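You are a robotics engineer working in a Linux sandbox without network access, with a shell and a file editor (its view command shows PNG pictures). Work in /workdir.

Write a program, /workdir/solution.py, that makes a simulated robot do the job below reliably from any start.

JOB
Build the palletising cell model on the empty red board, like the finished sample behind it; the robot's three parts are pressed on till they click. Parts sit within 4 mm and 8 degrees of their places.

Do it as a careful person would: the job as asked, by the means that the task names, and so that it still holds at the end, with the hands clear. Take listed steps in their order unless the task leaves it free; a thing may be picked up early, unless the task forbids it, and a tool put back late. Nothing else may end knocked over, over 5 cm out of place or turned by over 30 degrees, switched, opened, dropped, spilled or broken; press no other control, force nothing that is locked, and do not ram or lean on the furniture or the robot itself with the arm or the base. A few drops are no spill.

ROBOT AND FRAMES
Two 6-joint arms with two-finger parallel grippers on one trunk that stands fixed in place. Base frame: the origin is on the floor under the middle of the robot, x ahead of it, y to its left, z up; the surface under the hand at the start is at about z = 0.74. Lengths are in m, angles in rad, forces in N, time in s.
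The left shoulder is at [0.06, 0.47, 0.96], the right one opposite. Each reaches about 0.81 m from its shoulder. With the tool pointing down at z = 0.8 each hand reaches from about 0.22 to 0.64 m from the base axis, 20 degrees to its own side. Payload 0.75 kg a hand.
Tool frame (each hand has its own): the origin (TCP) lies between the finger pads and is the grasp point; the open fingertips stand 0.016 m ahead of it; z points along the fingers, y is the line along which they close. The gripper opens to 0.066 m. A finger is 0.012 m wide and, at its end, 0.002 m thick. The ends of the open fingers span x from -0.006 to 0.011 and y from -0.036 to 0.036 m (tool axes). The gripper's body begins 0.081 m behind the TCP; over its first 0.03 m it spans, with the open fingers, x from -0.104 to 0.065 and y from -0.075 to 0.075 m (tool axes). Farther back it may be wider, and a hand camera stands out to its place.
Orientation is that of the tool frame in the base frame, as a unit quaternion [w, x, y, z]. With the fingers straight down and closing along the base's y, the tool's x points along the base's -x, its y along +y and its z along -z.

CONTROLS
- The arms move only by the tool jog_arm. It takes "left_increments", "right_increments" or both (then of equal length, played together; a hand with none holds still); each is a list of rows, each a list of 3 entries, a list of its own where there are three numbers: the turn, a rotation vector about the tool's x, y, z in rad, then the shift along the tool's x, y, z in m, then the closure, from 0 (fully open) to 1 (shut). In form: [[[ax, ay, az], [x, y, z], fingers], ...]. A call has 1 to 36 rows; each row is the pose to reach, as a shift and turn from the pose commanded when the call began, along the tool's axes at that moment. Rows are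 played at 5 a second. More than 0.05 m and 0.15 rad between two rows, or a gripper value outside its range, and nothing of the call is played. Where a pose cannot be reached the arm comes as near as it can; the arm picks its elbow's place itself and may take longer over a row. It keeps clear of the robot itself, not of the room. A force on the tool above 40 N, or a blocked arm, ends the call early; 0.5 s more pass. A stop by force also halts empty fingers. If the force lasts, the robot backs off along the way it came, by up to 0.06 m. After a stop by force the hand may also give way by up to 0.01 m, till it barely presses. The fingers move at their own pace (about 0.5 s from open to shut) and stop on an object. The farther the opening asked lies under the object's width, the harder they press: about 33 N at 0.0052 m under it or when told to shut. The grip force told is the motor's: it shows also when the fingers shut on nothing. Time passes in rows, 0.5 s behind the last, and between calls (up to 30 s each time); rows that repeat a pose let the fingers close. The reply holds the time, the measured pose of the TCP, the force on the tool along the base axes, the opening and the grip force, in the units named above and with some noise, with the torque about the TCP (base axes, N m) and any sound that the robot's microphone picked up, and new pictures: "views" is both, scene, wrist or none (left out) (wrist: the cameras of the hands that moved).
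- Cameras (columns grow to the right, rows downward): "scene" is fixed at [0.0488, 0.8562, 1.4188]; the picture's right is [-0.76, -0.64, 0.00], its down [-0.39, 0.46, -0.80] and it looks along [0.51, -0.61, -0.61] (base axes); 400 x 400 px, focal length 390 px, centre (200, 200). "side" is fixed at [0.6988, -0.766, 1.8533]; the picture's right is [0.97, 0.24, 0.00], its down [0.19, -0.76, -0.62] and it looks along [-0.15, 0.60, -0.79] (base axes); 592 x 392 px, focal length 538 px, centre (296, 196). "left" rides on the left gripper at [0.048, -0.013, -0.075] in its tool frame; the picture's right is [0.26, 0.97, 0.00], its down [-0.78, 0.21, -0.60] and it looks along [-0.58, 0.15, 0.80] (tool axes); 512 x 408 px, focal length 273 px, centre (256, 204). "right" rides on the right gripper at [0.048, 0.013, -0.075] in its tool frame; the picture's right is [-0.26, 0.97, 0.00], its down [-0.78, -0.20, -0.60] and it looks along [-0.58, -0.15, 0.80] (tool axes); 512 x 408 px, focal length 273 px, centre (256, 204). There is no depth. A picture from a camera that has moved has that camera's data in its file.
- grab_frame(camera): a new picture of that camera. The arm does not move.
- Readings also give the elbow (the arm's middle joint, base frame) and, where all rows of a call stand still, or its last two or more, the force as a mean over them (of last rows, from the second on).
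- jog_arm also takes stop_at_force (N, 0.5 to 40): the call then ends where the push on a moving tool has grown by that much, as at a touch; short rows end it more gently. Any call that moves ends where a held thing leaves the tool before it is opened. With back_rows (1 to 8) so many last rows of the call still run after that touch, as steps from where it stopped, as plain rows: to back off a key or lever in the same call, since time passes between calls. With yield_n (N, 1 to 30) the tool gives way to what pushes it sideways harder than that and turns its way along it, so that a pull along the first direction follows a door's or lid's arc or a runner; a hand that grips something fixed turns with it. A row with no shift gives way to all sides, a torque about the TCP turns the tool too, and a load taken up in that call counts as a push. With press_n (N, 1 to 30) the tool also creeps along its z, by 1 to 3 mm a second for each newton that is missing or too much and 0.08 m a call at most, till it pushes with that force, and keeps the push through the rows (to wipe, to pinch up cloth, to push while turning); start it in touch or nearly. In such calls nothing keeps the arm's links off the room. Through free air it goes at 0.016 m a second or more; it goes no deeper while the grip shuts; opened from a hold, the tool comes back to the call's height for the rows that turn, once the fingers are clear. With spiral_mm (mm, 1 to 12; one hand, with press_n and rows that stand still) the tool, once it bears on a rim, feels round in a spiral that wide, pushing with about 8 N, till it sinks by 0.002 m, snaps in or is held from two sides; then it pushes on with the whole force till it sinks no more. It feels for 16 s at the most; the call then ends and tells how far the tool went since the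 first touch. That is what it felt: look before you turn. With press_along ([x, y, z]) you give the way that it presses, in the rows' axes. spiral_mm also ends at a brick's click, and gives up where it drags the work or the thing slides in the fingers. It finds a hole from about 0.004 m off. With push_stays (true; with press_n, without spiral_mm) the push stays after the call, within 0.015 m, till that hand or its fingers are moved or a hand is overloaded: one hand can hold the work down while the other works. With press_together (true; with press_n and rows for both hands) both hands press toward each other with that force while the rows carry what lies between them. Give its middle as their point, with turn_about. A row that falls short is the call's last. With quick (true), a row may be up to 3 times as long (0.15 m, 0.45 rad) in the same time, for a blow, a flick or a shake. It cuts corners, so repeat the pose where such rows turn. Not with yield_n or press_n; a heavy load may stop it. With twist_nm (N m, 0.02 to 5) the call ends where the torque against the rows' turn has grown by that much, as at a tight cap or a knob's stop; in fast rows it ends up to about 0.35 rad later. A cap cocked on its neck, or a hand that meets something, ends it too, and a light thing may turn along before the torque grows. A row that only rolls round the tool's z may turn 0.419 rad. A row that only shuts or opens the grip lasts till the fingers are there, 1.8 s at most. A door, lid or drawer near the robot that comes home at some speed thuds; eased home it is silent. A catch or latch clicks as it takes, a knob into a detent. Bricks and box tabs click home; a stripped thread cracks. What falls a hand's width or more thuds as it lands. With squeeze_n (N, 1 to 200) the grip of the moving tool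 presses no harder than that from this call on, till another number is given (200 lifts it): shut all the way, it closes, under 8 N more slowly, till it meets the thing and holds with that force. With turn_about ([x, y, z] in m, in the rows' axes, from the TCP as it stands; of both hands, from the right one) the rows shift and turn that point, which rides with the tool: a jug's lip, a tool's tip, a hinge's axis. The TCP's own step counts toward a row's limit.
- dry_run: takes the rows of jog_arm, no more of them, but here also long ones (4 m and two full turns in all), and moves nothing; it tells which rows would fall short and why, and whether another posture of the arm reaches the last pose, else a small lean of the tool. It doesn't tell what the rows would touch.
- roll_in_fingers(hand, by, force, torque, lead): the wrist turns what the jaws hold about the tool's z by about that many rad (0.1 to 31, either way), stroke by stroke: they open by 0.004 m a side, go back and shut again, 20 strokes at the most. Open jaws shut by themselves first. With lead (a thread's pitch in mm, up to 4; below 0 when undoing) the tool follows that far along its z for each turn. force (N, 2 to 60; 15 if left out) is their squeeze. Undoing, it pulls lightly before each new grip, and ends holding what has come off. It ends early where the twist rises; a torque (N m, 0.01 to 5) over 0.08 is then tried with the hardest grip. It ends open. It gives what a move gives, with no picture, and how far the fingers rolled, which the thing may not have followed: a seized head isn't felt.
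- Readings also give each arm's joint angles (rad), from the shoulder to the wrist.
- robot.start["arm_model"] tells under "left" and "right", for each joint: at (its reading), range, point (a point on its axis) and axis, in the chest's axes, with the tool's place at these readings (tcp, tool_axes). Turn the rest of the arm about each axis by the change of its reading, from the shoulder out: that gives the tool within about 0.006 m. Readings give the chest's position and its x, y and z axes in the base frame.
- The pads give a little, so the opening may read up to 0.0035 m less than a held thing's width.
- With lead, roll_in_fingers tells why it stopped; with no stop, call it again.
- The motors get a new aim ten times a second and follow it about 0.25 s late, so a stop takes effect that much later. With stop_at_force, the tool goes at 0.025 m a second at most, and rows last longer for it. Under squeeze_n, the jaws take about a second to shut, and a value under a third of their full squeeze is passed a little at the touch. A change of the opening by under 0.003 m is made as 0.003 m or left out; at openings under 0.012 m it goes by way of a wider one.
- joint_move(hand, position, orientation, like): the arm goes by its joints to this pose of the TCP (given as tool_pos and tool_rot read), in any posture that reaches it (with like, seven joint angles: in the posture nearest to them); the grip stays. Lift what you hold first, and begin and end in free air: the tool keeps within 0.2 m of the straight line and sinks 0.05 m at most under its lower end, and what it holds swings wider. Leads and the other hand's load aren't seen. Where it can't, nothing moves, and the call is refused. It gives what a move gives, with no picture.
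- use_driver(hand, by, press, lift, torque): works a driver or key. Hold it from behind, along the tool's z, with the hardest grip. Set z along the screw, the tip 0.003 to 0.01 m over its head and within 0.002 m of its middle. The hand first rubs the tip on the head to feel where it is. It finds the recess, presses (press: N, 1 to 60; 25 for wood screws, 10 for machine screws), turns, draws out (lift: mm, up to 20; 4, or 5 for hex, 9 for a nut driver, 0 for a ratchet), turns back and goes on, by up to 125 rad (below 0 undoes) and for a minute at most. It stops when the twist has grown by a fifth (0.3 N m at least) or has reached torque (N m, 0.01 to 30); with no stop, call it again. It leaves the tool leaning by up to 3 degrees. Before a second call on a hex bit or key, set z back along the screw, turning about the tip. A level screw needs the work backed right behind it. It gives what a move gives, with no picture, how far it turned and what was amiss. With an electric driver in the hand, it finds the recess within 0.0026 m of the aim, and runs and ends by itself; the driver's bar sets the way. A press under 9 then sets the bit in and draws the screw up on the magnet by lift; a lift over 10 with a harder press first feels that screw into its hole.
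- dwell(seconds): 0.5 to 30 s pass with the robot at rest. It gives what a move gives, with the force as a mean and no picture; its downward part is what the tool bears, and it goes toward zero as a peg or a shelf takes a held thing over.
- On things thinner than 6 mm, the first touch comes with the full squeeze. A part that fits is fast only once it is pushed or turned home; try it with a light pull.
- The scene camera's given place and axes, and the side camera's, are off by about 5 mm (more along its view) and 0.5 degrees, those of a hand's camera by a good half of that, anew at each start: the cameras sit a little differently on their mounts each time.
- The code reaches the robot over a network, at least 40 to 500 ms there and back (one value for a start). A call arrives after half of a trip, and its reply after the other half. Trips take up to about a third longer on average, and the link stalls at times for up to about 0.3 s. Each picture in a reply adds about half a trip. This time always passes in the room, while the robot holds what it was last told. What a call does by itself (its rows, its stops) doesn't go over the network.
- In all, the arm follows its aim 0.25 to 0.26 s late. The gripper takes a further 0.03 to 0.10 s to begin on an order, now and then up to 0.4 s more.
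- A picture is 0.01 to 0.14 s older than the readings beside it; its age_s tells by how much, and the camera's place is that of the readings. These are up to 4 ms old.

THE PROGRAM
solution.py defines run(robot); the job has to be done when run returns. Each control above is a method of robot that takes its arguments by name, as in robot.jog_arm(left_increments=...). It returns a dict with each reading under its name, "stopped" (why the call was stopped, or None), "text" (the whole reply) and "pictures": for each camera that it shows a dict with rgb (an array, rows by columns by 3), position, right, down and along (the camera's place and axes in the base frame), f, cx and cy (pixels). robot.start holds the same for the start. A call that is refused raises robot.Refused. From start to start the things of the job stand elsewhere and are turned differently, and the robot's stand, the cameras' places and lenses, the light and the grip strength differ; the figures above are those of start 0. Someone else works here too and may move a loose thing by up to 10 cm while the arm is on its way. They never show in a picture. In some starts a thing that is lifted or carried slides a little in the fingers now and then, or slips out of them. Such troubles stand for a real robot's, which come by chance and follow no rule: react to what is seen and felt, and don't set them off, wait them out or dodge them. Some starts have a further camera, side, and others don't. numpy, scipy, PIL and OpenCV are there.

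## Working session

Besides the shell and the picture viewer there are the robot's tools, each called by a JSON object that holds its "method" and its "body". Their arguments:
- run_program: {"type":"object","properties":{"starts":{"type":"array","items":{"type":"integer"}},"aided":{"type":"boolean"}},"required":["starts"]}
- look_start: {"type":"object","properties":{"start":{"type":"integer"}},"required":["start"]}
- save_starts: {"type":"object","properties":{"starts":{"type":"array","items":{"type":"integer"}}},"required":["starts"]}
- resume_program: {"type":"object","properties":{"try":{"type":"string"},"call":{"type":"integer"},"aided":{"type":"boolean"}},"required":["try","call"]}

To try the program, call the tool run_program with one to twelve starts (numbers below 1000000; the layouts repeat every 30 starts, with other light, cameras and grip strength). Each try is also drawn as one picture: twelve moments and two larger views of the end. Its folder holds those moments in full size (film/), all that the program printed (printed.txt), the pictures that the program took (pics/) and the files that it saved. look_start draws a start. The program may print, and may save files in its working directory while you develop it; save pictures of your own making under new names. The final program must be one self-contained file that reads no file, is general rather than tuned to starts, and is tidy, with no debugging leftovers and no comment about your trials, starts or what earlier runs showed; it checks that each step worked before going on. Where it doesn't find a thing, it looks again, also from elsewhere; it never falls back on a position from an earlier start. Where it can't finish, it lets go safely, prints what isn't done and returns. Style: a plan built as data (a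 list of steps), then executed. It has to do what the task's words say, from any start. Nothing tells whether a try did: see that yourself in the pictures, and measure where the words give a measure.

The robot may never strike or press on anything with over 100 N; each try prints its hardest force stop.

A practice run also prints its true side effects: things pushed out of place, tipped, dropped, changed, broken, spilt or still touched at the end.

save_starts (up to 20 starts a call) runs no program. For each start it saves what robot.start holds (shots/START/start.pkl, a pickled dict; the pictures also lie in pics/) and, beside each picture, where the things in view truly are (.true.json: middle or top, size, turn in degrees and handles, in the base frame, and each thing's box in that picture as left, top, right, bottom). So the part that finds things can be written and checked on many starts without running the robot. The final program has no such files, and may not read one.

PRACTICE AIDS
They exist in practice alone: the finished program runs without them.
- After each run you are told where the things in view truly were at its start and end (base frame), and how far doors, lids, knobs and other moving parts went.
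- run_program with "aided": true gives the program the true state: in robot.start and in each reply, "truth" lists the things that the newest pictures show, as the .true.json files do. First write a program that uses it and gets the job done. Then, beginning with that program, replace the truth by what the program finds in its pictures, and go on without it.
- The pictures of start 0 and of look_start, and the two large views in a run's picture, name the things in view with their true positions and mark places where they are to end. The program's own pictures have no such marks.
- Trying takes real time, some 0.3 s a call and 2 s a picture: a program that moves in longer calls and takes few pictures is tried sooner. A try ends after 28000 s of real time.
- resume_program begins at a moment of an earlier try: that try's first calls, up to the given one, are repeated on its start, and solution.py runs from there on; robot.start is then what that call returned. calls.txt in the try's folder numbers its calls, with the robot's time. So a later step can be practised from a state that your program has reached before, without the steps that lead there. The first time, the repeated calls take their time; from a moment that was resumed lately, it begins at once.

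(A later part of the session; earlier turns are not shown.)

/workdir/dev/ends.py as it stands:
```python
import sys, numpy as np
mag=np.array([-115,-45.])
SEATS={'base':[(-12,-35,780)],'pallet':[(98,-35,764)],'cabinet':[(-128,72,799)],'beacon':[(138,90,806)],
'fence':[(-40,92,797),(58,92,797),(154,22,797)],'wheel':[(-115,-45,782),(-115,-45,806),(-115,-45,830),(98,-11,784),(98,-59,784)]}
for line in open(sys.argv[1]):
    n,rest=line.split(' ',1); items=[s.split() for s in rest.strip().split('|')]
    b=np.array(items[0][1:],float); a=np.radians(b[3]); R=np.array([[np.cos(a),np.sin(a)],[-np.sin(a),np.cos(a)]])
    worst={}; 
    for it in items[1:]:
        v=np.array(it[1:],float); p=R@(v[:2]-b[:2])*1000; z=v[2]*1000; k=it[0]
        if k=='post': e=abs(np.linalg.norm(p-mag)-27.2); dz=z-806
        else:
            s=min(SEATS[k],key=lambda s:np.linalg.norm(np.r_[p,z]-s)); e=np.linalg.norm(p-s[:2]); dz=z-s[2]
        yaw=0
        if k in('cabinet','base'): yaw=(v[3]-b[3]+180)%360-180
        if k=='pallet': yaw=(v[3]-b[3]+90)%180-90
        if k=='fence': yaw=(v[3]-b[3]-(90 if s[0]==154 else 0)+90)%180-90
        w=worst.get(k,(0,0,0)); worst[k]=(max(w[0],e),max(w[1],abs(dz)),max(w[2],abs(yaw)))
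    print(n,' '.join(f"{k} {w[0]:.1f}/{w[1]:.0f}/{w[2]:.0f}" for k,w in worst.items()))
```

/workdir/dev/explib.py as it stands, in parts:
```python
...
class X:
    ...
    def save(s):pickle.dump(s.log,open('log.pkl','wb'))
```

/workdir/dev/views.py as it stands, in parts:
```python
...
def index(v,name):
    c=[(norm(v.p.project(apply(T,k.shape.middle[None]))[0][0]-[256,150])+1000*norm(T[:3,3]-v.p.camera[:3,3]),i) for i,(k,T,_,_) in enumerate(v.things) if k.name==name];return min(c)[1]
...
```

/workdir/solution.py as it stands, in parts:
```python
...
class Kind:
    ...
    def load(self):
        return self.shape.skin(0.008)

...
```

{"method": "run_program", "body": {"starts": [232,233,234,235,236,237,238,239,240,241]}}

```text
start 232: the program ran to its end; ended at 2422 s after 1105 calls; force stops 0; side effects: none; picture: runs/040_start232/film.png
truly, at the start (base frame, m): model board middle [0.423, 0.037, 0.755], turned 90.0 degrees; magazine post middle [0.464, 0.418, 0.798], turned -67.0 degrees; model fence middle [0.542, -0.195, 0.789], turned 5.0 degrees; magazine post middle [0.483, 0.373, 0.798], turned -67.0 degrees; model fence middle [0.547, -0.245, 0.789], turned 5.0 degrees; magazine post middle [0.502, 0.329, 0.798], turned -67.0 degrees; model fence middle [0.551, -0.295, 0.789], turned 5.0 degrees; model beacon middle [0.521, 0.285, 0.798], turned -67.0 degrees; model pallet middle [0.358, -0.219, 0.748], turned 122.0 degrees; model cabinet middle [0.555, 0.541, 0.783], turned 34.0 degrees; model wheel middle [0.29, 0.292, 0.752], turned 121.0 degrees; model wheel middle [0.285, 0.45, 0.752], turned -145.0 degrees; model wheel middle [0.327, 0.372, 0.752], turned 99.0 degrees; model wheel middle [0.363, 0.493,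 0.752], turned -14.0 degrees; model wheel middle [0.601, 0.24, 0.752], turned -60.0 degrees; robot base middle [0.556, -0.406, 0.763], turned -48.0 degrees
truly, at the end (base frame, m): model board middle [0.423, 0.037, 0.755], turned 90.0 degrees; magazine post middle [0.482, -0.054, 0.806], turned 30.0 degrees; model fence middle [0.33, 0.094, 0.797], turned 90.0 degrees; magazine post middle [0.483, -0.101, 0.806], turned 90.0 degrees; model fence middle [0.4, 0.191, 0.797], turned 0.0 degrees; magazine post middle [0.442, -0.078, 0.806], turned 92.0 degrees; model fence middle [0.331, -0.004, 0.797], turned 90.0 degrees; model beacon middle [0.332, 0.174, 0.806], turned -104.0 degrees; model pallet middle [0.457, 0.135, 0.764], turned -90.0 degrees; model cabinet middle [0.352, -0.092, 0.799], turned 91.0 degrees; model wheel middle [0.469, -0.075, 0.806], turned -87.0 degrees; model wheel middle [0.468, -0.076, 0.83], turned 1.0 degrees; model wheel middle [0.469, -0.077, 0.782], turned -109.0 degrees; model wheel middle [0.433, 0.136, 0.784], turned -66.0 degrees; model wheel middle [0.482, 0.135, 0.784], turned 115.0 degrees; robot base middle [0.458, 0.025, 0.78], turned 91.0 degrees
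magazine wheel 2: the wheel does not lie as it seemed to
cabinet: the cabinet does not lie as it seemed to
cabinet: the cabinet does not lie as it seemed to
The model is built.

start 233: the program ran to its end; ended at 1959 s after 925 calls; force stops 1, the hardest at 40 N; side effects: none; picture: runs/040_start233/film.png
truly, at the start (base frame, m): model board middle [0.518, 0.068, 0.755], turned -88.0 degrees; magazine post middle [0.61, 0.448, 0.798], turned -95.0 degrees; model fence middle [0.649, -0.183, 0.789], turned 0.0 degrees; magazine post middle [0.606, 0.4, 0.798], turned -95.0 degrees; model fence middle [0.649, -0.233, 0.789], turned 0.0 degrees; magazine post middle [0.602, 0.352, 0.798], turned -95.0 degrees; model fence middle [0.649, -0.283, 0.789], turned 0.0 degrees; model beacon middle [0.598, 0.305, 0.798], turned -95.0 degrees; model pallet middle [0.477, -0.2, 0.748], turned 95.0 degrees; model cabinet middle [0.356, 0.046, 0.783], turned -104.0 degrees; model wheel middle [0.425, 0.512, 0.752], turned -134.0 degrees; model wheel middle [0.734, 0.484, 0.752], turned -121.0 degrees; model wheel middle [0.347, 0.12, 0.752], turned -80.0 degrees; model wheel middle [0.503, 0.309, 0.752], turned -32.0 degrees; model wheel middle [0.498, 0.452, 0.752], turned 48.0 degrees; robot base middle [0.632, -0.399, 0.763], turned 178.0 degrees
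truly, at the end (base frame, m): model board middle [0.519, 0.068, 0.755], turned -88.0 degrees; magazine post middle [0.496, 0.182, 0.806], turned -58.0 degrees; model fence middle [0.609, 0.112, 0.797], turned 92.0 degrees; magazine post middle [0.457, 0.157, 0.806], turned -104.0 degrees; model fence middle [0.613, 0.013, 0.797], turned 92.0 degrees; magazine post middle [0.455, 0.204, 0.806], turned -119.0 degrees; model fence middle [0.546, -0.085, 0.797], turned 2.0 degrees; model beacon middle [0.614, -0.067, 0.806], turned -164.0 degrees; model pallet middle [0.487, -0.031, 0.764], turned 92.0 degrees; model cabinet middle [0.586, 0.199, 0.799], turned -88.0 degrees; model wheel middle [0.469, 0.181, 0.782], turned -176.0 degrees; model wheel middle [0.511, -0.031, 0.784], turned -161.0 degrees; model wheel middle [0.463, -0.032, 0.784], turned 0.0 degrees; model wheel middle [0.47, 0.182, 0.806], turned -11.0 degrees; model wheel middle [0.469, 0.181, 0.83], turned -12.0 degrees; robot base middle [0.483, 0.079, 0.78], turned -88.0 degrees
cabinet: the cabinet does not lie as it seemed to
The model is built.

start 234: the program ran to its end; ended at 1912 s after 883 calls; force stops 0; side effects: none; picture: runs/040_start234/film.png
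truly, at the start (base frame, m): model board middle [0.438, 0.03, 0.755], turned 18.0 degrees; magazine post middle [0.547, 0.421, 0.798], turned -65.0 degrees; model fence middle [0.538, -0.239, 0.789], turned 26.0 degrees; magazine post middle [0.567, 0.378, 0.798], turned -65.0 degrees; model fence middle [0.56, -0.284, 0.789], turned 26.0 degrees; magazine post middle [0.587, 0.334, 0.798], turned -65.0 degrees; model fence middle [0.582, -0.329, 0.789], turned 26.0 degrees; model beacon middle [0.608, 0.291, 0.798], turned -65.0 degrees; model pallet middle [0.369, -0.183, 0.748], turned -76.0 degrees; model cabinet middle [0.508, 0.552, 0.783], turned 145.0 degrees; model wheel middle [0.275, 0.257, 0.752], turned 50.0 degrees; model wheel middle [0.412, 0.25, 0.752], turned -137.0 degrees; model wheel middle [0.43, 0.378, 0.752], turned 11.0 degrees; model wheel middle [0.356, 0.333, 0.752], turned 137.0 degrees; model wheel middle [0.351, 0.462, 0.752], turned -129.0 degrees; robot base middle [0.422, -0.305, 0.763], turned -92.0 degrees
truly, at the end (base frame, m): model board middle [0.438, 0.03, 0.755], turned 18.0 degrees; magazine post middle [0.369, -0.054, 0.806], turned 121.0 degrees; model fence middle [0.578, 0.098, 0.797], turned 108.0 degrees; magazine post middle [0.324, -0.069, 0.806], turned 40.0 degrees; model fence middle [0.465, 0.135, 0.797], turned -162.0 degrees; magazine post middle [0.334, -0.023, 0.806], turned -102.0 degrees; model fence middle [0.372, 0.105, 0.797], turned 18.0 degrees; model beacon middle [0.542, 0.158, 0.806], turned -72.0 degrees; model pallet middle [0.542, 0.026, 0.764], turned -162.0 degrees; model cabinet middle [0.294, 0.059, 0.799], turned 18.0 degrees; model wheel middle [0.344, -0.049, 0.83], turned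 -87.0 degrees; model wheel middle [0.342, -0.048, 0.782], turned 67.0 degrees; model wheel middle [0.55, 0.003, 0.784], turned -159.0 degrees; model wheel middle [0.342, -0.047, 0.806], turned -129.0 degrees; model wheel middle [0.536, 0.049, 0.784], turned 33.0 degrees; robot base middle [0.438, -0.007, 0.78], turned 18.0 degrees
pallet wheel 1: the wheel does not lie as it seemed to
The model is built.

start 235: the program ran to its end; ended at 1933 s after 880 calls; force stops 0; side effects: none; picture: runs/040_start235/film.png
truly, at the start (base frame, m): model board middle [0.489, 0.023, 0.755], turned -91.0 degrees; magazine post middle [0.596, 0.394, 0.798], turned -83.0 degrees; model fence middle [0.635, -0.256, 0.789], turned 20.0 degrees; magazine post middle [0.602, 0.346, 0.798], turned -83.0 degrees; model fence middle [0.652, -0.303, 0.789], turned 20.0 degrees; magazine post middle [0.608, 0.299, 0.798], turned -83.0 degrees; model fence middle [0.67, -0.35, 0.789], turned 20.0 degrees; model beacon middle [0.615, 0.251, 0.798], turned -83.0 degrees; model pallet middle [0.501, -0.234, 0.748], turned -67.0 degrees; model cabinet middle [0.648, 0.139, 0.783], turned -118.0 degrees; model wheel middle [0.531, 0.498, 0.752], turned -177.0 degrees; model wheel middle [0.357, 0.479, 0.752], turned -149.0 degrees; model wheel middle [0.402, 0.346, 0.752], turned -90.0 degrees; model wheel middle [0.324, 0.058, 0.752], turned 84.0 degrees; model wheel middle [0.531, 0.29, 0.752], turned -9.0 degrees; robot base middle [0.533, -0.447, 0.763], turned 7.0 degrees
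truly, at the end (base frame, m): model board middle [0.489, 0.023, 0.755], turned -91.0 degrees; magazine post middle [0.432, 0.116, 0.806], turned -150.0 degrees; model fence middle [0.508, -0.131, 0.797], turned -1.0 degrees; magazine post middle [0.473, 0.138, 0.806], turned 74.0 degrees; model fence middle [0.58, -0.036, 0.797], turned 89.0 degrees; magazine post middle [0.433, 0.162, 0.806], turned -107.0 degrees; model fence middle [0.582, 0.061, 0.797], turned 89.0 degrees; model beacon middle [0.577, -0.117, 0.806], turned 119.0 degrees; model pallet middle [0.452, -0.075, 0.764], turned -91.0 degrees; model cabinet middle [0.563, 0.15, 0.799], turned -91.0 degrees; model wheel middle [0.447, 0.139, 0.806], turned 128.0 degrees; model wheel middle [0.476, -0.075, 0.784], turned -13.0 degrees; model wheel middle [0.446, 0.137, 0.83], turned -119.0 degrees; model wheel middle [0.447, 0.138, 0.782], turned 94.0 degrees; model wheel middle [0.428, -0.075, 0.784], turned 42.0 degrees; robot base middle [0.454, 0.036, 0.78], turned -91.0 degrees
cabinet: the cabinet does not lie as it seemed to
The model is built.

start 236: the program ran to its end; ended at 1718 s after 807 calls; force stops 0; side effects: none; picture: runs/040_start236/film.png
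truly, at the start (base frame, m): model board middle [0.449, 0.028, 0.755], turned -89.0 degrees; magazine post middle [0.541, 0.485, 0.798], turned -94.0 degrees; model fence middle [0.566, -0.222, 0.789], turned 7.0 degrees; magazine post middle [0.538, 0.437, 0.798], turned -94.0 degrees; model fence middle [0.572, -0.272, 0.789], turned 7.0 degrees; magazine post middle [0.534, 0.389, 0.798], turned -94.0 degrees; model fence middle [0.578, -0.322, 0.789], turned 7.0 degrees; model beacon middle [0.531, 0.341, 0.798], turned -94.0 degrees; model pallet middle [0.435, -0.236, 0.748], turned 60.0 degrees; model cabinet middle [0.608, -0.067, 0.783], turned 16.0 degrees; model wheel middle [0.271, 0.134, 0.752], turned -59.0 degrees; model wheel middle [0.703, 0.365, 0.752], turned -105.0 degrees; model wheel middle [0.368, 0.317, 0.752], turned -14.0 degrees; model wheel middle [0.307, 0.402, 0.752], turned 85.0 degrees; model wheel middle [0.58, 0.26, 0.752], turned -178.0 degrees; robot base middle [0.617, -0.438, 0.763], turned -3.0 degrees
truly, at the end (base frame, m): model board middle [0.449, 0.028, 0.755], turned -89.0 degrees; magazine post middle [0.388, 0.166, 0.806], turned -134.0 degrees; model fence middle [0.54, 0.07, 0.797], turned 91.0 degrees; magazine post middle [0.429, 0.143, 0.806], turned -134.0 degrees; model fence middle [0.542, -0.028, 0.797], turned 91.0 degrees; magazine post middle [0.389, 0.119, 0.806], turned -123.0 degrees; model fence middle [0.474, -0.125, 0.797], turned 1.0 degrees; model beacon middle [0.541, -0.108, 0.806], turned -14.0 degrees; model pallet middle [0.415, -0.07, 0.764], turned -89.0 degrees; model cabinet middle [0.519, 0.158, 0.799], turned -89.0 degrees; model wheel middle [0.402, 0.143, 0.782], turned -103.0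 degrees; model wheel middle [0.391, -0.07, 0.784], turned -126.0 degrees; model wheel middle [0.403, 0.143, 0.83], turned -34.0 degrees; model wheel middle [0.44, -0.071, 0.784], turned -166.0 degrees; model wheel middle [0.402, 0.143, 0.806], turned -154.0 degrees; robot base middle [0.414, 0.04, 0.78], turned -89.0 degrees
cabinet: the cabinet does not lie as it seemed to
The model is built.

start 237: the program ran to its end; ended at 2116 s after 856 calls; force stops 0; side effects: none; picture: runs/040_start237/film.png
truly, at the start (base frame, m): model board middle [0.441, 0.105, 0.755], turned -162.0 degrees; magazine post middle [0.565, 0.487, 0.798], turned -90.0 degrees; model fence middle [0.594, -0.17, 0.789], turned -1.0 degrees; magazine post middle [0.565, 0.439, 0.798], turned -90.0 degrees; model fence middle [0.594, -0.22, 0.789], turned -1.0 degrees; magazine post middle [0.565, 0.391, 0.798], turned -90.0 degrees; model fence middle [0.593, -0.27, 0.789], turned -1.0 degrees; model beacon middle [0.565, 0.343, 0.798], turned -90.0 degrees; model pallet middle [0.465, -0.213, 0.748], turned -12.0 degrees; model cabinet middle [0.465, 0.421, 0.783], turned -60.0 degrees; model wheel middle [0.315, 0.491, 0.752], turned 130.0 degrees; model wheel middle [0.647, 0.395, 0.752], turned -168.0 degrees; model wheel middle [0.36, 0.387, 0.752], turned -139.0 degrees; model wheel middle [0.492, 0.302, 0.752], turned -92.0 degrees; model wheel middle [0.382, 0.495, 0.752], turned -172.0 degrees; robot base middle [0.312, -0.343, 0.763], turned 86.0 degrees
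truly, at the end (base frame, m): model board middle [0.441, 0.105, 0.755], turned -162.0 degrees; magazine post middle [0.546, 0.157, 0.806], turned 4.0 degrees; model fence middle [0.508, 0.03, 0.797], turned 18.0 degrees; magazine post middle [0.511, 0.189, 0.806], turned -102.0 degrees; model fence middle [0.301, 0.037, 0.797], turned 108.0 degrees; magazine post middle [0.555, 0.203, 0.806], turned -43.0 degrees; model fence middle [0.414, 0.0, 0.797], turned 18.0 degrees; model beacon middle [0.337, -0.022, 0.806], turned -133.0 degrees; model pallet middle [0.337, 0.108, 0.764], turned 18.0 degrees; model cabinet middle [0.585, 0.076, 0.799], turned -162.0 degrees; model wheel middle [0.537, 0.183, 0.782], turned 26.0 degrees; model wheel middle [0.33, 0.132, 0.784], turned 157.0 degrees; model wheel middle [0.345, 0.088, 0.784], turned -99.0 degrees; model wheel middle [0.536, 0.182, 0.806], turned -102.0 degrees; model wheel middle [0.537, 0.183, 0.83], turned 138.0 degrees; robot base middle [0.442, 0.142, 0.78], turned -162.0 degrees
cabinet: the cabinet does not lie as it seemed to
The model is built.

start 238: the program ran to its end; ended at 1929 s after 898 calls; force stops 0; side effects: none; picture: runs/040_start238/film.png
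truly, at the start (base frame, m): model board middle [0.438, 0.061, 0.755], turned -92.0 degrees; magazine post middle [0.552, 0.459, 0.798], turned -92.0 degrees; model fence middle [0.536, -0.222, 0.789], turned 2.0 degrees; magazine post middle [0.55, 0.411, 0.798], turned -92.0 degrees; model fence middle [0.537, -0.272, 0.789], turned 2.0 degrees; magazine post middle [0.548, 0.363, 0.798], turned -92.0 degrees; model fence middle [0.539, -0.321, 0.789], turned 2.0 degrees; model beacon middle [0.547, 0.315, 0.798], turned -92.0 degrees; model pallet middle [0.317, -0.202, 0.748], turned -109.0 degrees; model cabinet middle [0.629, 0.261, 0.783], turned 35.0 degrees; model wheel middle [0.323, 0.458, 0.752], turned 53.0 degrees; model wheel middle [0.462, 0.447, 0.752], turned -51.0 degrees; model wheel middle [0.605, 0.145, 0.752], turned 126.0 degrees; model wheel middle [0.476, 0.329, 0.752], turned 23.0 degrees; model wheel middle [0.277, 0.126, 0.752], turned 106.0 degrees; robot base middle [0.407, -0.445, 0.763], turned -12.0 degrees
truly, at the end (base frame, m): model board middle [0.438, 0.061, 0.755], turned -92.0 degrees; magazine post middle [0.423, 0.176, 0.806], turned -134.0 degrees; model fence middle [0.531, 0.098, 0.797], turned 88.0 degrees; magazine post middle [0.382, 0.154, 0.806], turned 148.0 degrees; model fence middle [0.528, 0.0, 0.797], turned 89.0 degrees; magazine post middle [0.383, 0.201, 0.806], turned -138.0 degrees; model fence middle [0.456, -0.094, 0.797], turned -2.0 degrees; model beacon middle [0.524, -0.08, 0.806], turned -31.0 degrees; model pallet middle [0.401, -0.036, 0.764], turned -92.0 degrees; model cabinet middle [0.514, 0.186, 0.799], turned -92.0 degrees; model wheel middle [0.397, 0.176, 0.83], turned 7.0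 degrees; model wheel middle [0.424, -0.036, 0.784], turned 33.0 degrees; model wheel middle [0.397, 0.177, 0.782], turned -87.0 degrees; model wheel middle [0.377, -0.035, 0.784], turned 92.0 degrees; model wheel middle [0.395, 0.177, 0.806], turned 129.0 degrees; robot base middle [0.404, 0.074, 0.78], turned -92.0 degrees
upper arm: the upper arm does not lie as it seemed to
The model is built.

start 239: the program ran to its end; ended at 1920 s after 901 calls; force stops 0; side effects: none; picture: runs/040_start239/film.png
truly, at the start (base frame, m): model board middle [0.526, 0.083, 0.755], turned -93.0 degrees; magazine post middle [0.561, 0.462, 0.798], turned -88.0 degrees; model fence middle [0.589, -0.139, 0.789], turned 0.0 degrees; magazine post middle [0.563, 0.414, 0.798], turned -88.0 degrees; model fence middle [0.589, -0.189, 0.789], turned 0.0 degrees; magazine post middle [0.564, 0.366, 0.798], turned -88.0 degrees; model fence middle [0.59, -0.239, 0.789], turned 0.0 degrees; model beacon middle [0.566, 0.318, 0.798], turned -88.0 degrees; model pallet middle [0.455, -0.189, 0.748], turned -44.0 degrees; model cabinet middle [0.424, 0.381, 0.783], turned 70.0 degrees; model wheel middle [0.689, 0.577, 0.752], turned -46.0 degrees; model wheel middle [0.409, 0.305, 0.752], turned 63.0 degrees; model wheel middle [0.34, 0.14, 0.752], turned 15.0 degrees; model wheel middle [0.495, 0.603, 0.752], turned 29.0 degrees; model wheel middle [0.746, 0.398, 0.752], turned -160.0 degrees; robot base middle [0.694, -0.196, 0.763], turned 148.0 degrees
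truly, at the end (base frame, m): model board middle [0.526, 0.083, 0.755], turned -93.0 degrees; magazine post middle [0.515, 0.199, 0.806], turned -136.0 degrees; model fence middle [0.62, 0.118, 0.797], turned -93.0 degrees; magazine post middle [0.476, 0.225, 0.806], turned -139.0 degrees; model fence middle [0.615, 0.02, 0.797], turned 87.0 degrees; magazine post middle [0.473, 0.178, 0.806], turned -108.0 degrees; model fence middle [0.539, -0.072, 0.797], turned -3.0 degrees; model beacon middle [0.608, -0.06, 0.806], turned -32.0 degrees; model pallet middle [0.486, -0.013, 0.764], turned -93.0 degrees; model cabinet middle [0.606, 0.207, 0.799], turned -93.0 degrees; model wheel middle [0.51, -0.014, 0.784], turned -112.0 degrees; model wheel middle [0.488, 0.201, 0.83], turned 126.0 degrees; model wheel middle [0.488, 0.199, 0.782], turned 35.0 degrees; model wheel middle [0.489, 0.2, 0.806], turned -22.0 degrees; model wheel middle [0.461, -0.011, 0.784], turned -172.0 degrees; robot base middle [0.492, 0.097, 0.78], turned -93.0 degrees
cabinet: the cabinet does not lie as it seemed to
base: the base does not lie as it seemed to
The model is built.

start 240: the program ran to its end; ended at 1886 s after 839 calls; force stops 0; side effects: none; picture: runs/040_start240/film.png
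truly, at the start (base frame, m): model board middle [0.518, 0.193, 0.755], turned -92.0 degrees; magazine post middle [0.621, 0.57, 0.798], turned -90.0 degrees; model fence middle [0.653, -0.038, 0.789], turned -18.0 degrees; magazine post middle [0.621, 0.522, 0.798], turned -90.0 degrees; model fence middle [0.638, -0.086, 0.789], turned -18.0 degrees; magazine post middle [0.62, 0.474, 0.798], turned -90.0 degrees; model fence middle [0.622, -0.133, 0.789], turned -18.0 degrees; model beacon middle [0.62, 0.426, 0.798], turned -90.0 degrees; model pallet middle [0.465, -0.066, 0.748], turned -111.0 degrees; model cabinet middle [0.35, 0.21, 0.783], turned 55.0 degrees; model wheel middle [0.463, 0.459, 0.752], turned 120.0 degrees; model wheel middle [0.786, 0.57, 0.752], turned -126.0 degrees; model wheel middle [0.679, 0.277, 0.752], turned 33.0 degrees; model wheel middle [0.508, 0.62, 0.752], turned -105.0 degrees; model wheel middle [0.378, 0.523, 0.752], turned 44.0 degrees; robot base middle [0.36, -0.242, 0.763], turned 24.0 degrees
truly, at the end (base frame, m): model board middle [0.518, 0.193, 0.755], turned -92.0 degrees; magazine post middle [0.464, 0.333, 0.806], turned 102.0 degrees; model fence middle [0.535, 0.038, 0.797], turned -2.0 degrees; magazine post middle [0.504, 0.309, 0.806], turned -22.0 degrees; model fence middle [0.608, 0.132, 0.797], turned 88.0 degrees; magazine post middle [0.463, 0.286, 0.806], turned -49.0 degrees; model fence middle [0.612, 0.23, 0.797], turned 88.0 degrees; model beacon middle [0.604, 0.052, 0.806], turned -76.0 degrees; model pallet middle [0.48, 0.096, 0.764], turned -92.0 degrees; model cabinet middle [0.595, 0.319, 0.799], turned -92.0 degrees; model wheel middle [0.477, 0.31, 0.806], turned 107.0 degrees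; model wheel middle [0.455, 0.098, 0.784], turned -154.0 degrees; model wheel middle [0.477, 0.309, 0.782], turned -144.0 degrees; model wheel middle [0.506, 0.095, 0.784], turned 70.0 degrees; model wheel middle [0.477, 0.31, 0.83], turned 18.0 degrees; robot base middle [0.484, 0.206, 0.78], turned -92.0 degrees
cabinet: the cabinet does not lie as it seemed to
The model is built.

start 241: the program ran to its end; ended at 1929 s after 835 calls; force stops 0; side effects: none; picture: runs/040_start241/film.png
truly, at the start (base frame, m): model board middle [0.469, 0.01, 0.755], turned -89.0 degrees; magazine post middle [0.583, 0.397, 0.798], turned -93.0 degrees; model fence middle [0.61, -0.227, 0.789], turned -23.0 degrees; magazine post middle [0.58, 0.349, 0.798], turned -93.0 degrees; model fence middle [0.59, -0.273, 0.789], turned -23.0 degrees; magazine post middle [0.578, 0.302, 0.798], turned -93.0 degrees; model fence middle [0.571, -0.319, 0.789], turned -23.0 degrees; model beacon middle [0.575, 0.254, 0.798], turned -93.0 degrees; model pallet middle [0.415, -0.288, 0.748], turned -100.0 degrees; model cabinet middle [0.438, 0.286, 0.783], turned 165.0 degrees; model wheel middle [0.487, 0.358, 0.752], turned 147.0 degrees; model wheel middle [0.337, 0.304, 0.752], turned -97.0 degrees; model wheel middle [0.712, 0.37, 0.752], turned 139.0 degrees; model wheel middle [0.302, 0.08, 0.752], turned 15.0 degrees; model wheel middle [0.368, 0.442, 0.752], turned 100.0 degrees; robot base middle [0.287, -0.253, 0.763], turned 136.0 degrees
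truly, at the end (base frame, m): model board middle [0.469, 0.01, 0.755], turned -89.0 degrees; magazine post middle [0.409, 0.1, 0.806], turned 180.0 degrees; model fence middle [0.563, -0.046, 0.797], turned 91.0 degrees; magazine post middle [0.449, 0.125, 0.806], turned 150.0 degrees; model fence middle [0.56, 0.052, 0.797], turned 91.0 degrees; magazine post middle [0.408, 0.147, 0.806], turned -119.0 degrees; model fence middle [0.494, -0.144, 0.797], turned 1.0 degrees; model beacon middle [0.562, -0.126, 0.806], turned 151.0 degrees; model pallet middle [0.436, -0.088, 0.764], turned 91.0 degrees; model cabinet middle [0.539, 0.139, 0.799], turned -89.0 degrees; model wheel middle [0.459, -0.088, 0.784], turned -132.0 degrees; model wheel middle [0.422, 0.124, 0.83], turned 18.0 degrees; model wheel middle [0.412, -0.089, 0.784], turned 97.0 degrees; model wheel middle [0.422, 0.123, 0.782], turned 23.0 degrees; model wheel middle [0.422, 0.123, 0.806], turned 56.0 degrees; robot base middle [0.434, 0.021, 0.78], turned -89.0 degrees
magazine wheel 2: the wheel does not lie as it seemed to
The model is built.
```

```bash
cd /workdir && cmp solution.py dev/final_039.py && echo "solution.py = final_039"; cat > dev/ends/040.txt <<'EOF'
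232 board .423 .037 .755 90|post .482 -.054 .806 0|fence .33 .094 .797 90|post .483 -.101 .806 0|fence .4 .191 .797 0|post .442 -.078 .806 0|fence .331 -.004 .797 90|beacon .332 .174 .806 0|pallet .457 .135 .764 -90|cabinet .352 -.092 .799 91|wheel .469 -.075 .806 0|wheel .468 -.076 .83 0|wheel .469 -.077 .782 0|wheel .433 .136 .784 0|wheel .482 .135 .784 0|base .458 .025 .78 91
233 board .519 .068 .755 -88|post .496 .182 .806 0|fence .609 .112 .797 92|post .457 .157 .806 0|fence .613 .013 .797 92|post .455 .204 .806 0|fence .546 -.085 .797 2|beacon .614 -.067 .806 0|pallet .487 -.031 .764 92|cabinet .586 .199 .799 -88|wheel .469 .181 .782 0|wheel .511 -.031 .784 0|wheel .463 -.032 .784 0|wheel .47 .182 .806 0|wheel .469 .181 .83 0|base .483 .079 .78 -88
234 board .438 .03 .755 18|post .369 -.054 .806 0|fence .578 .098 .797 108|post .324 -.069 .806 0|fence .465 .135 .797 -162|post .334 -.023 .806 0|fence .372 .105 .797 18|beacon .542 .158 .806 0|pallet .542 .026 .764 -162|cabinet .294 .059 .799 18|wheel .344 -.049 .83 0|wheel .342 -.048 .782 0|wheel .55 .003 .784 0|wheel .342 -.047 .806 0|wheel .536 .049 .784 0|base .438 -.007 .78 18
235 board .489 .023 .755 -91|post .432 .116 .806 0|fence .508 -.131 .797 -1|post .473 .138 .806 0|fence .58 -.036 .797 89|post .433 .162 .806 0|fence .582 .061 .797 89|beacon .577 -.117 .806 0|pallet .452 -.075 .764 -91|cabinet .563 .15 .799 -91|wheel .447 .139 .806 0|wheel .476 -.075 .784 0|wheel .446 .137 .83 0|wheel .447 .138 .782 0|wheel .428 -.075 .784 0|base .454 .036 .78 -91
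236 board .449 .028 .755 -89|post .388 .166 .806 0|fence .54 .07 .797 91|post .429 .143 .806 0|fence .542 -.028 .797 91|post .389 .119 .806 0|fence .474 -.125 .797 1|beacon .541 -.108 .806 0|pallet .415 -.07 .764 -89|cabinet .519 .158 .799 -89|wheel .402 .143 .782 0|wheel .391 -.07 .784 0|wheel .403 .143 .83 0|wheel .44 -.071 .784 0|wheel .402 .143 .806 0|base .414 .04 .78 -89
237 board .441 .105 .755 -162|post .546 .157 .806 0|fence .508 .03 .797 18|post .511 .189 .806 0|fence .301 .037 .797 108|post .555 .203 .806 0|fence .414 0 .797 18|beacon .337 -.022 .806 0|pallet .337 .108 .764 18|cabinet .585 .076 .799 -162|wheel .537 .183 .782 0|wheel .33 .132 .784 0|wheel .345 .088 .784 0|wheel .536 .182 .806 0|wheel .537 .183 .83 0|base .442 .142 .78 -162
238 board .438 .061 .755 -92|post .423 .176 .806 0|fence .531 .098 .797 88|post .382 .154 .806 0|fence .528 0 .797 89|post .383 .201 .806 0|fence .456 -.094 .797 -2|beacon .524 -.08 .806 0|pallet .401 -.036 .764 -92|cabinet .514 .186 .799 -92|wheel .397 .176 .83 0|wheel .424 -.036 .784 0|wheel .397 .177 .782 0|wheel .377 -.035 .784 0|wheel .395 .177 .806 0|base .404 .074 .78 -92
239 board .526 .083 .755 -93|post .515 .199 .806 0|fence .62 .118 .797 -93|post .476 .225 .806 0|fence .615 .02 .797 87|post .473 .178 .806 0|fence .539 -.072 .797 -3|beacon .608 -.06 .806 0|pallet .486 -.013 .764 -93|cabinet .606 .207 .799 -93|wheel .51 -.014 .784 0|wheel .488 .201 .83 0|wheel .488 .199 .782 0|wheel .489 .2 .806 0|wheel .461 -.011 .784 0|base .492 .097 .78 -93
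240 board .518 .193 .755 -92|post .464 .333 .806 0|fence .535 .038 .797 -2|post .504 .309 .806 0|fence .608 .132 .797 88|post .463 .286 .806 0|fence .612 .23 .797 88|beacon .604 .052 .806 0|pallet .48 .096 .764 -92|cabinet .595 .319 .799 -92|wheel .477 .31 .806 0|wheel .455 .098 .784 0|wheel .477 .309 .782 0|wheel .506 .095 .784 0|wheel .477 .31 .83 0|base .484 .206 .78 -92
241 board .469 .01 .755 -89|post .409 .1 .806 0|fence .563 -.046 .797 91|post .449 .125 .806 0|fence .56 .052 .797 91|post .408 .147 .806 0|fence .494 -.144 .797 1|beacon .562 -.126 .806 0|pallet .436 -.088 .764 91|cabinet .539 .139 .799 -89|wheel .459 -.088 .784 0|wheel .422 .124 .83 0|wheel .412 -.089 .784 0|wheel .422 .123 .782 0|wheel .422 .123 .806 0|base .434 .021 .78 -89
EOF
python dev/ends.py dev/ends/040.txt
cat > dev/lastpics.py <<'EOF'
# per try: the three late hand pictures that best face the model robot's elbow
import sys,glob,json,os,numpy as np
from PIL import Image, ImageDraw
run=sys.argv[1]; rows=[l.split() for l in open(f'/workdir/dev/ends/{run}.txt')]
W,H=320,255; m=Image.new('RGB',(W*6,H*((len(rows)+1)//2)))
for r,row in enumerate(rows):
    s=row[0]; x,y=float(row[2]),float(row[3]); a=np.radians(float(row[5].split('|')[0])); R=np.array([[np.cos(a),-np.sin(a)],[np.sin(a),np.cos(a)]])
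    pts=np.array([[*(np.array([x,y])+R@[u,-.035]),z] for u,z in((-.012,.81),(-.02,.86),(-.022,.92),(.05,.94),(.1,.94))])
    fs=sorted(glob.glob(f'/workdir/runs/{run}_start{s}/pics/*t.json'),key=lambda f:int(os.path.basename(f).split('_')[0]))[-9:]
    def score(f):
        d=json.load(open(f)); v=(pts-d['position'])@np.array([d['right'],d['down'],d['along']]).T; p=v[:,:2]/v[:,2:]*d['f']
        return ((v[:,2]>0)&(abs(p[:,0])<240)&(p[:,1]>-195)&((p[:,1]<0)|((abs(p[:,0])<90)&(p[:,1]<195)))).sum()
    best=sorted(sorted(fs,key=lambda f:(-score(f),-fs.index(f)))[:3],key=fs.index)
    for c,f in enumerate(best):
        im=Image.open(f[:-4]+'png').convert('RGB').resize((W,H),Image.LANCZOS); ImageDraw.Draw(im).text((4,4),f'{s} {os.path.basename(f)[:-5]} (-{len(fs)-1-fs.index(f)})',fill='cyan'); m.paste(im,((r%2*3+c)*W,r//2*H))
m.save('/tmp/last.png')
EOF
python dev/lastpics.py 040
```

```text
solution.py = final_039
232 post 1.2/0/0 fence 1.4/0/0 beacon 1.4/0/0 pallet 1.0/0/0 cabinet 1.4/0/1 wheel 3.2/0/0 base 0.0/0/1
233 post 1.2/0/0 fence 1.0/0/0 beacon 0.3/0/0 pallet 0.5/0/0 cabinet 0.7/0/0 wheel 1.1/0/0 base 0.6/0/0
234 post 0.6/0/0 fence 0.6/0/0 beacon 0.6/0/0 pallet 1.0/0/0 cabinet 0.1/0/0 wheel 1.6/0/0 base 0.6/0/0
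235 post 0.6/0/0 fence 0.6/0/0 beacon 0.6/0/0 pallet 0.7/0/0 cabinet 0.4/0/0 wheel 1.8/0/0 base 0.4/0/0
236 post 0.6/0/0 fence 0.7/0/0 beacon 0.6/0/0 pallet 0.9/0/0 cabinet 0.8/0/0 wheel 1.3/0/0 base 0.6/0/0
237 post 1.1/0/0 fence 0.6/0/0 beacon 1.4/0/0 pallet 0.0/0/0 cabinet 0.1/0/0 wheel 2.9/0/0 base 0.4/0/0
238 post 1.2/0/0 fence 1.4/0/1 beacon 0.9/0/0 pallet 1.4/0/0 cabinet 0.6/0/0 wheel 2.1/0/0 base 0.6/0/0
239 post 0.9/0/0 fence 0.9/0/0 beacon 0.8/0/0 pallet 0.1/0/0 cabinet 1.4/0/0 wheel 1.9/0/0 base 0.4/0/0
240 post 0.3/0/0 fence 0.7/0/0 beacon 0.9/0/0 pallet 0.5/0/0 cabinet 0.8/0/0 wheel 2.5/0/0 base 0.6/0/0
241 post 0.4/0/0 fence 1.1/0/0 beacon 0.7/0/0 pallet 0.7/0/0 cabinet 0.3/0/0 wheel 1.2/0/0 base 0.4/0/0
```

View /tmp/last.png

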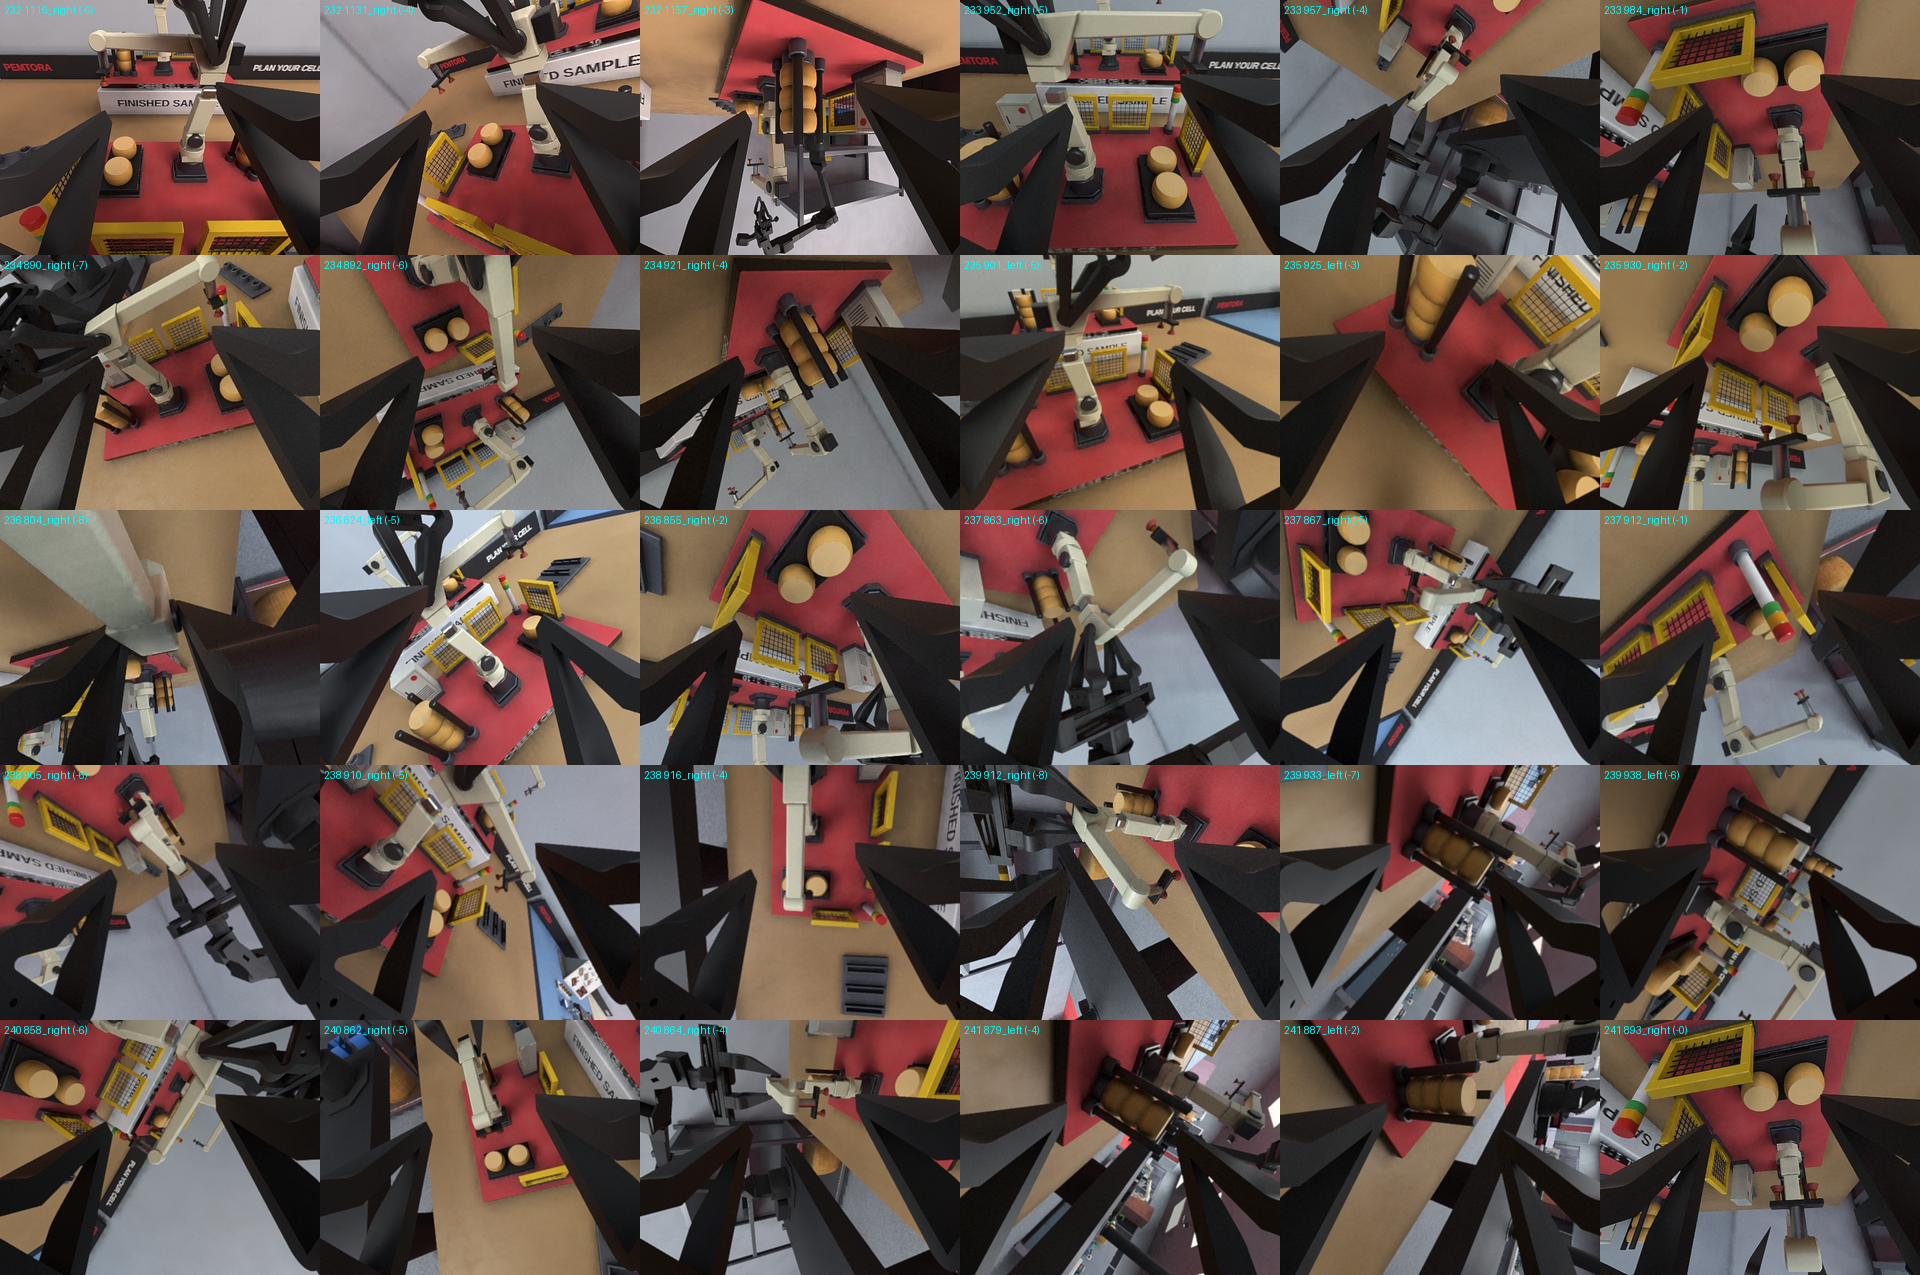

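```bash
cd /workdir; python - <<'EOF'
from PIL import Image, ImageDraw
import glob,os
m=Image.new('RGB',(400*4,400*2))
for r,s in enumerate((238,240)):
    f=sorted(glob.glob(f'runs/040_start{s}/film/*.png'))[-1]
    m.paste(Image.open(f).convert('RGB').crop((120,0,520,400)),(0,r*400))
    fs=sorted(glob.glob(f'runs/040_start{s}/pics/*.png'),key=lambda f:int(os.path.basename(f).split('_')[0]))[-4:-1]
    for c,f in enumerate(fs):
        im=Image.open(f).convert('RGB').resize((400,319)); ImageDraw.Draw(im).text((4,4),f'{s} {os.path.basename(f)}',fill='cyan'); m.paste(im,(400+c*400,r*400))
m.save('/tmp/last.png')
EOF
```

```text
(no output)
```

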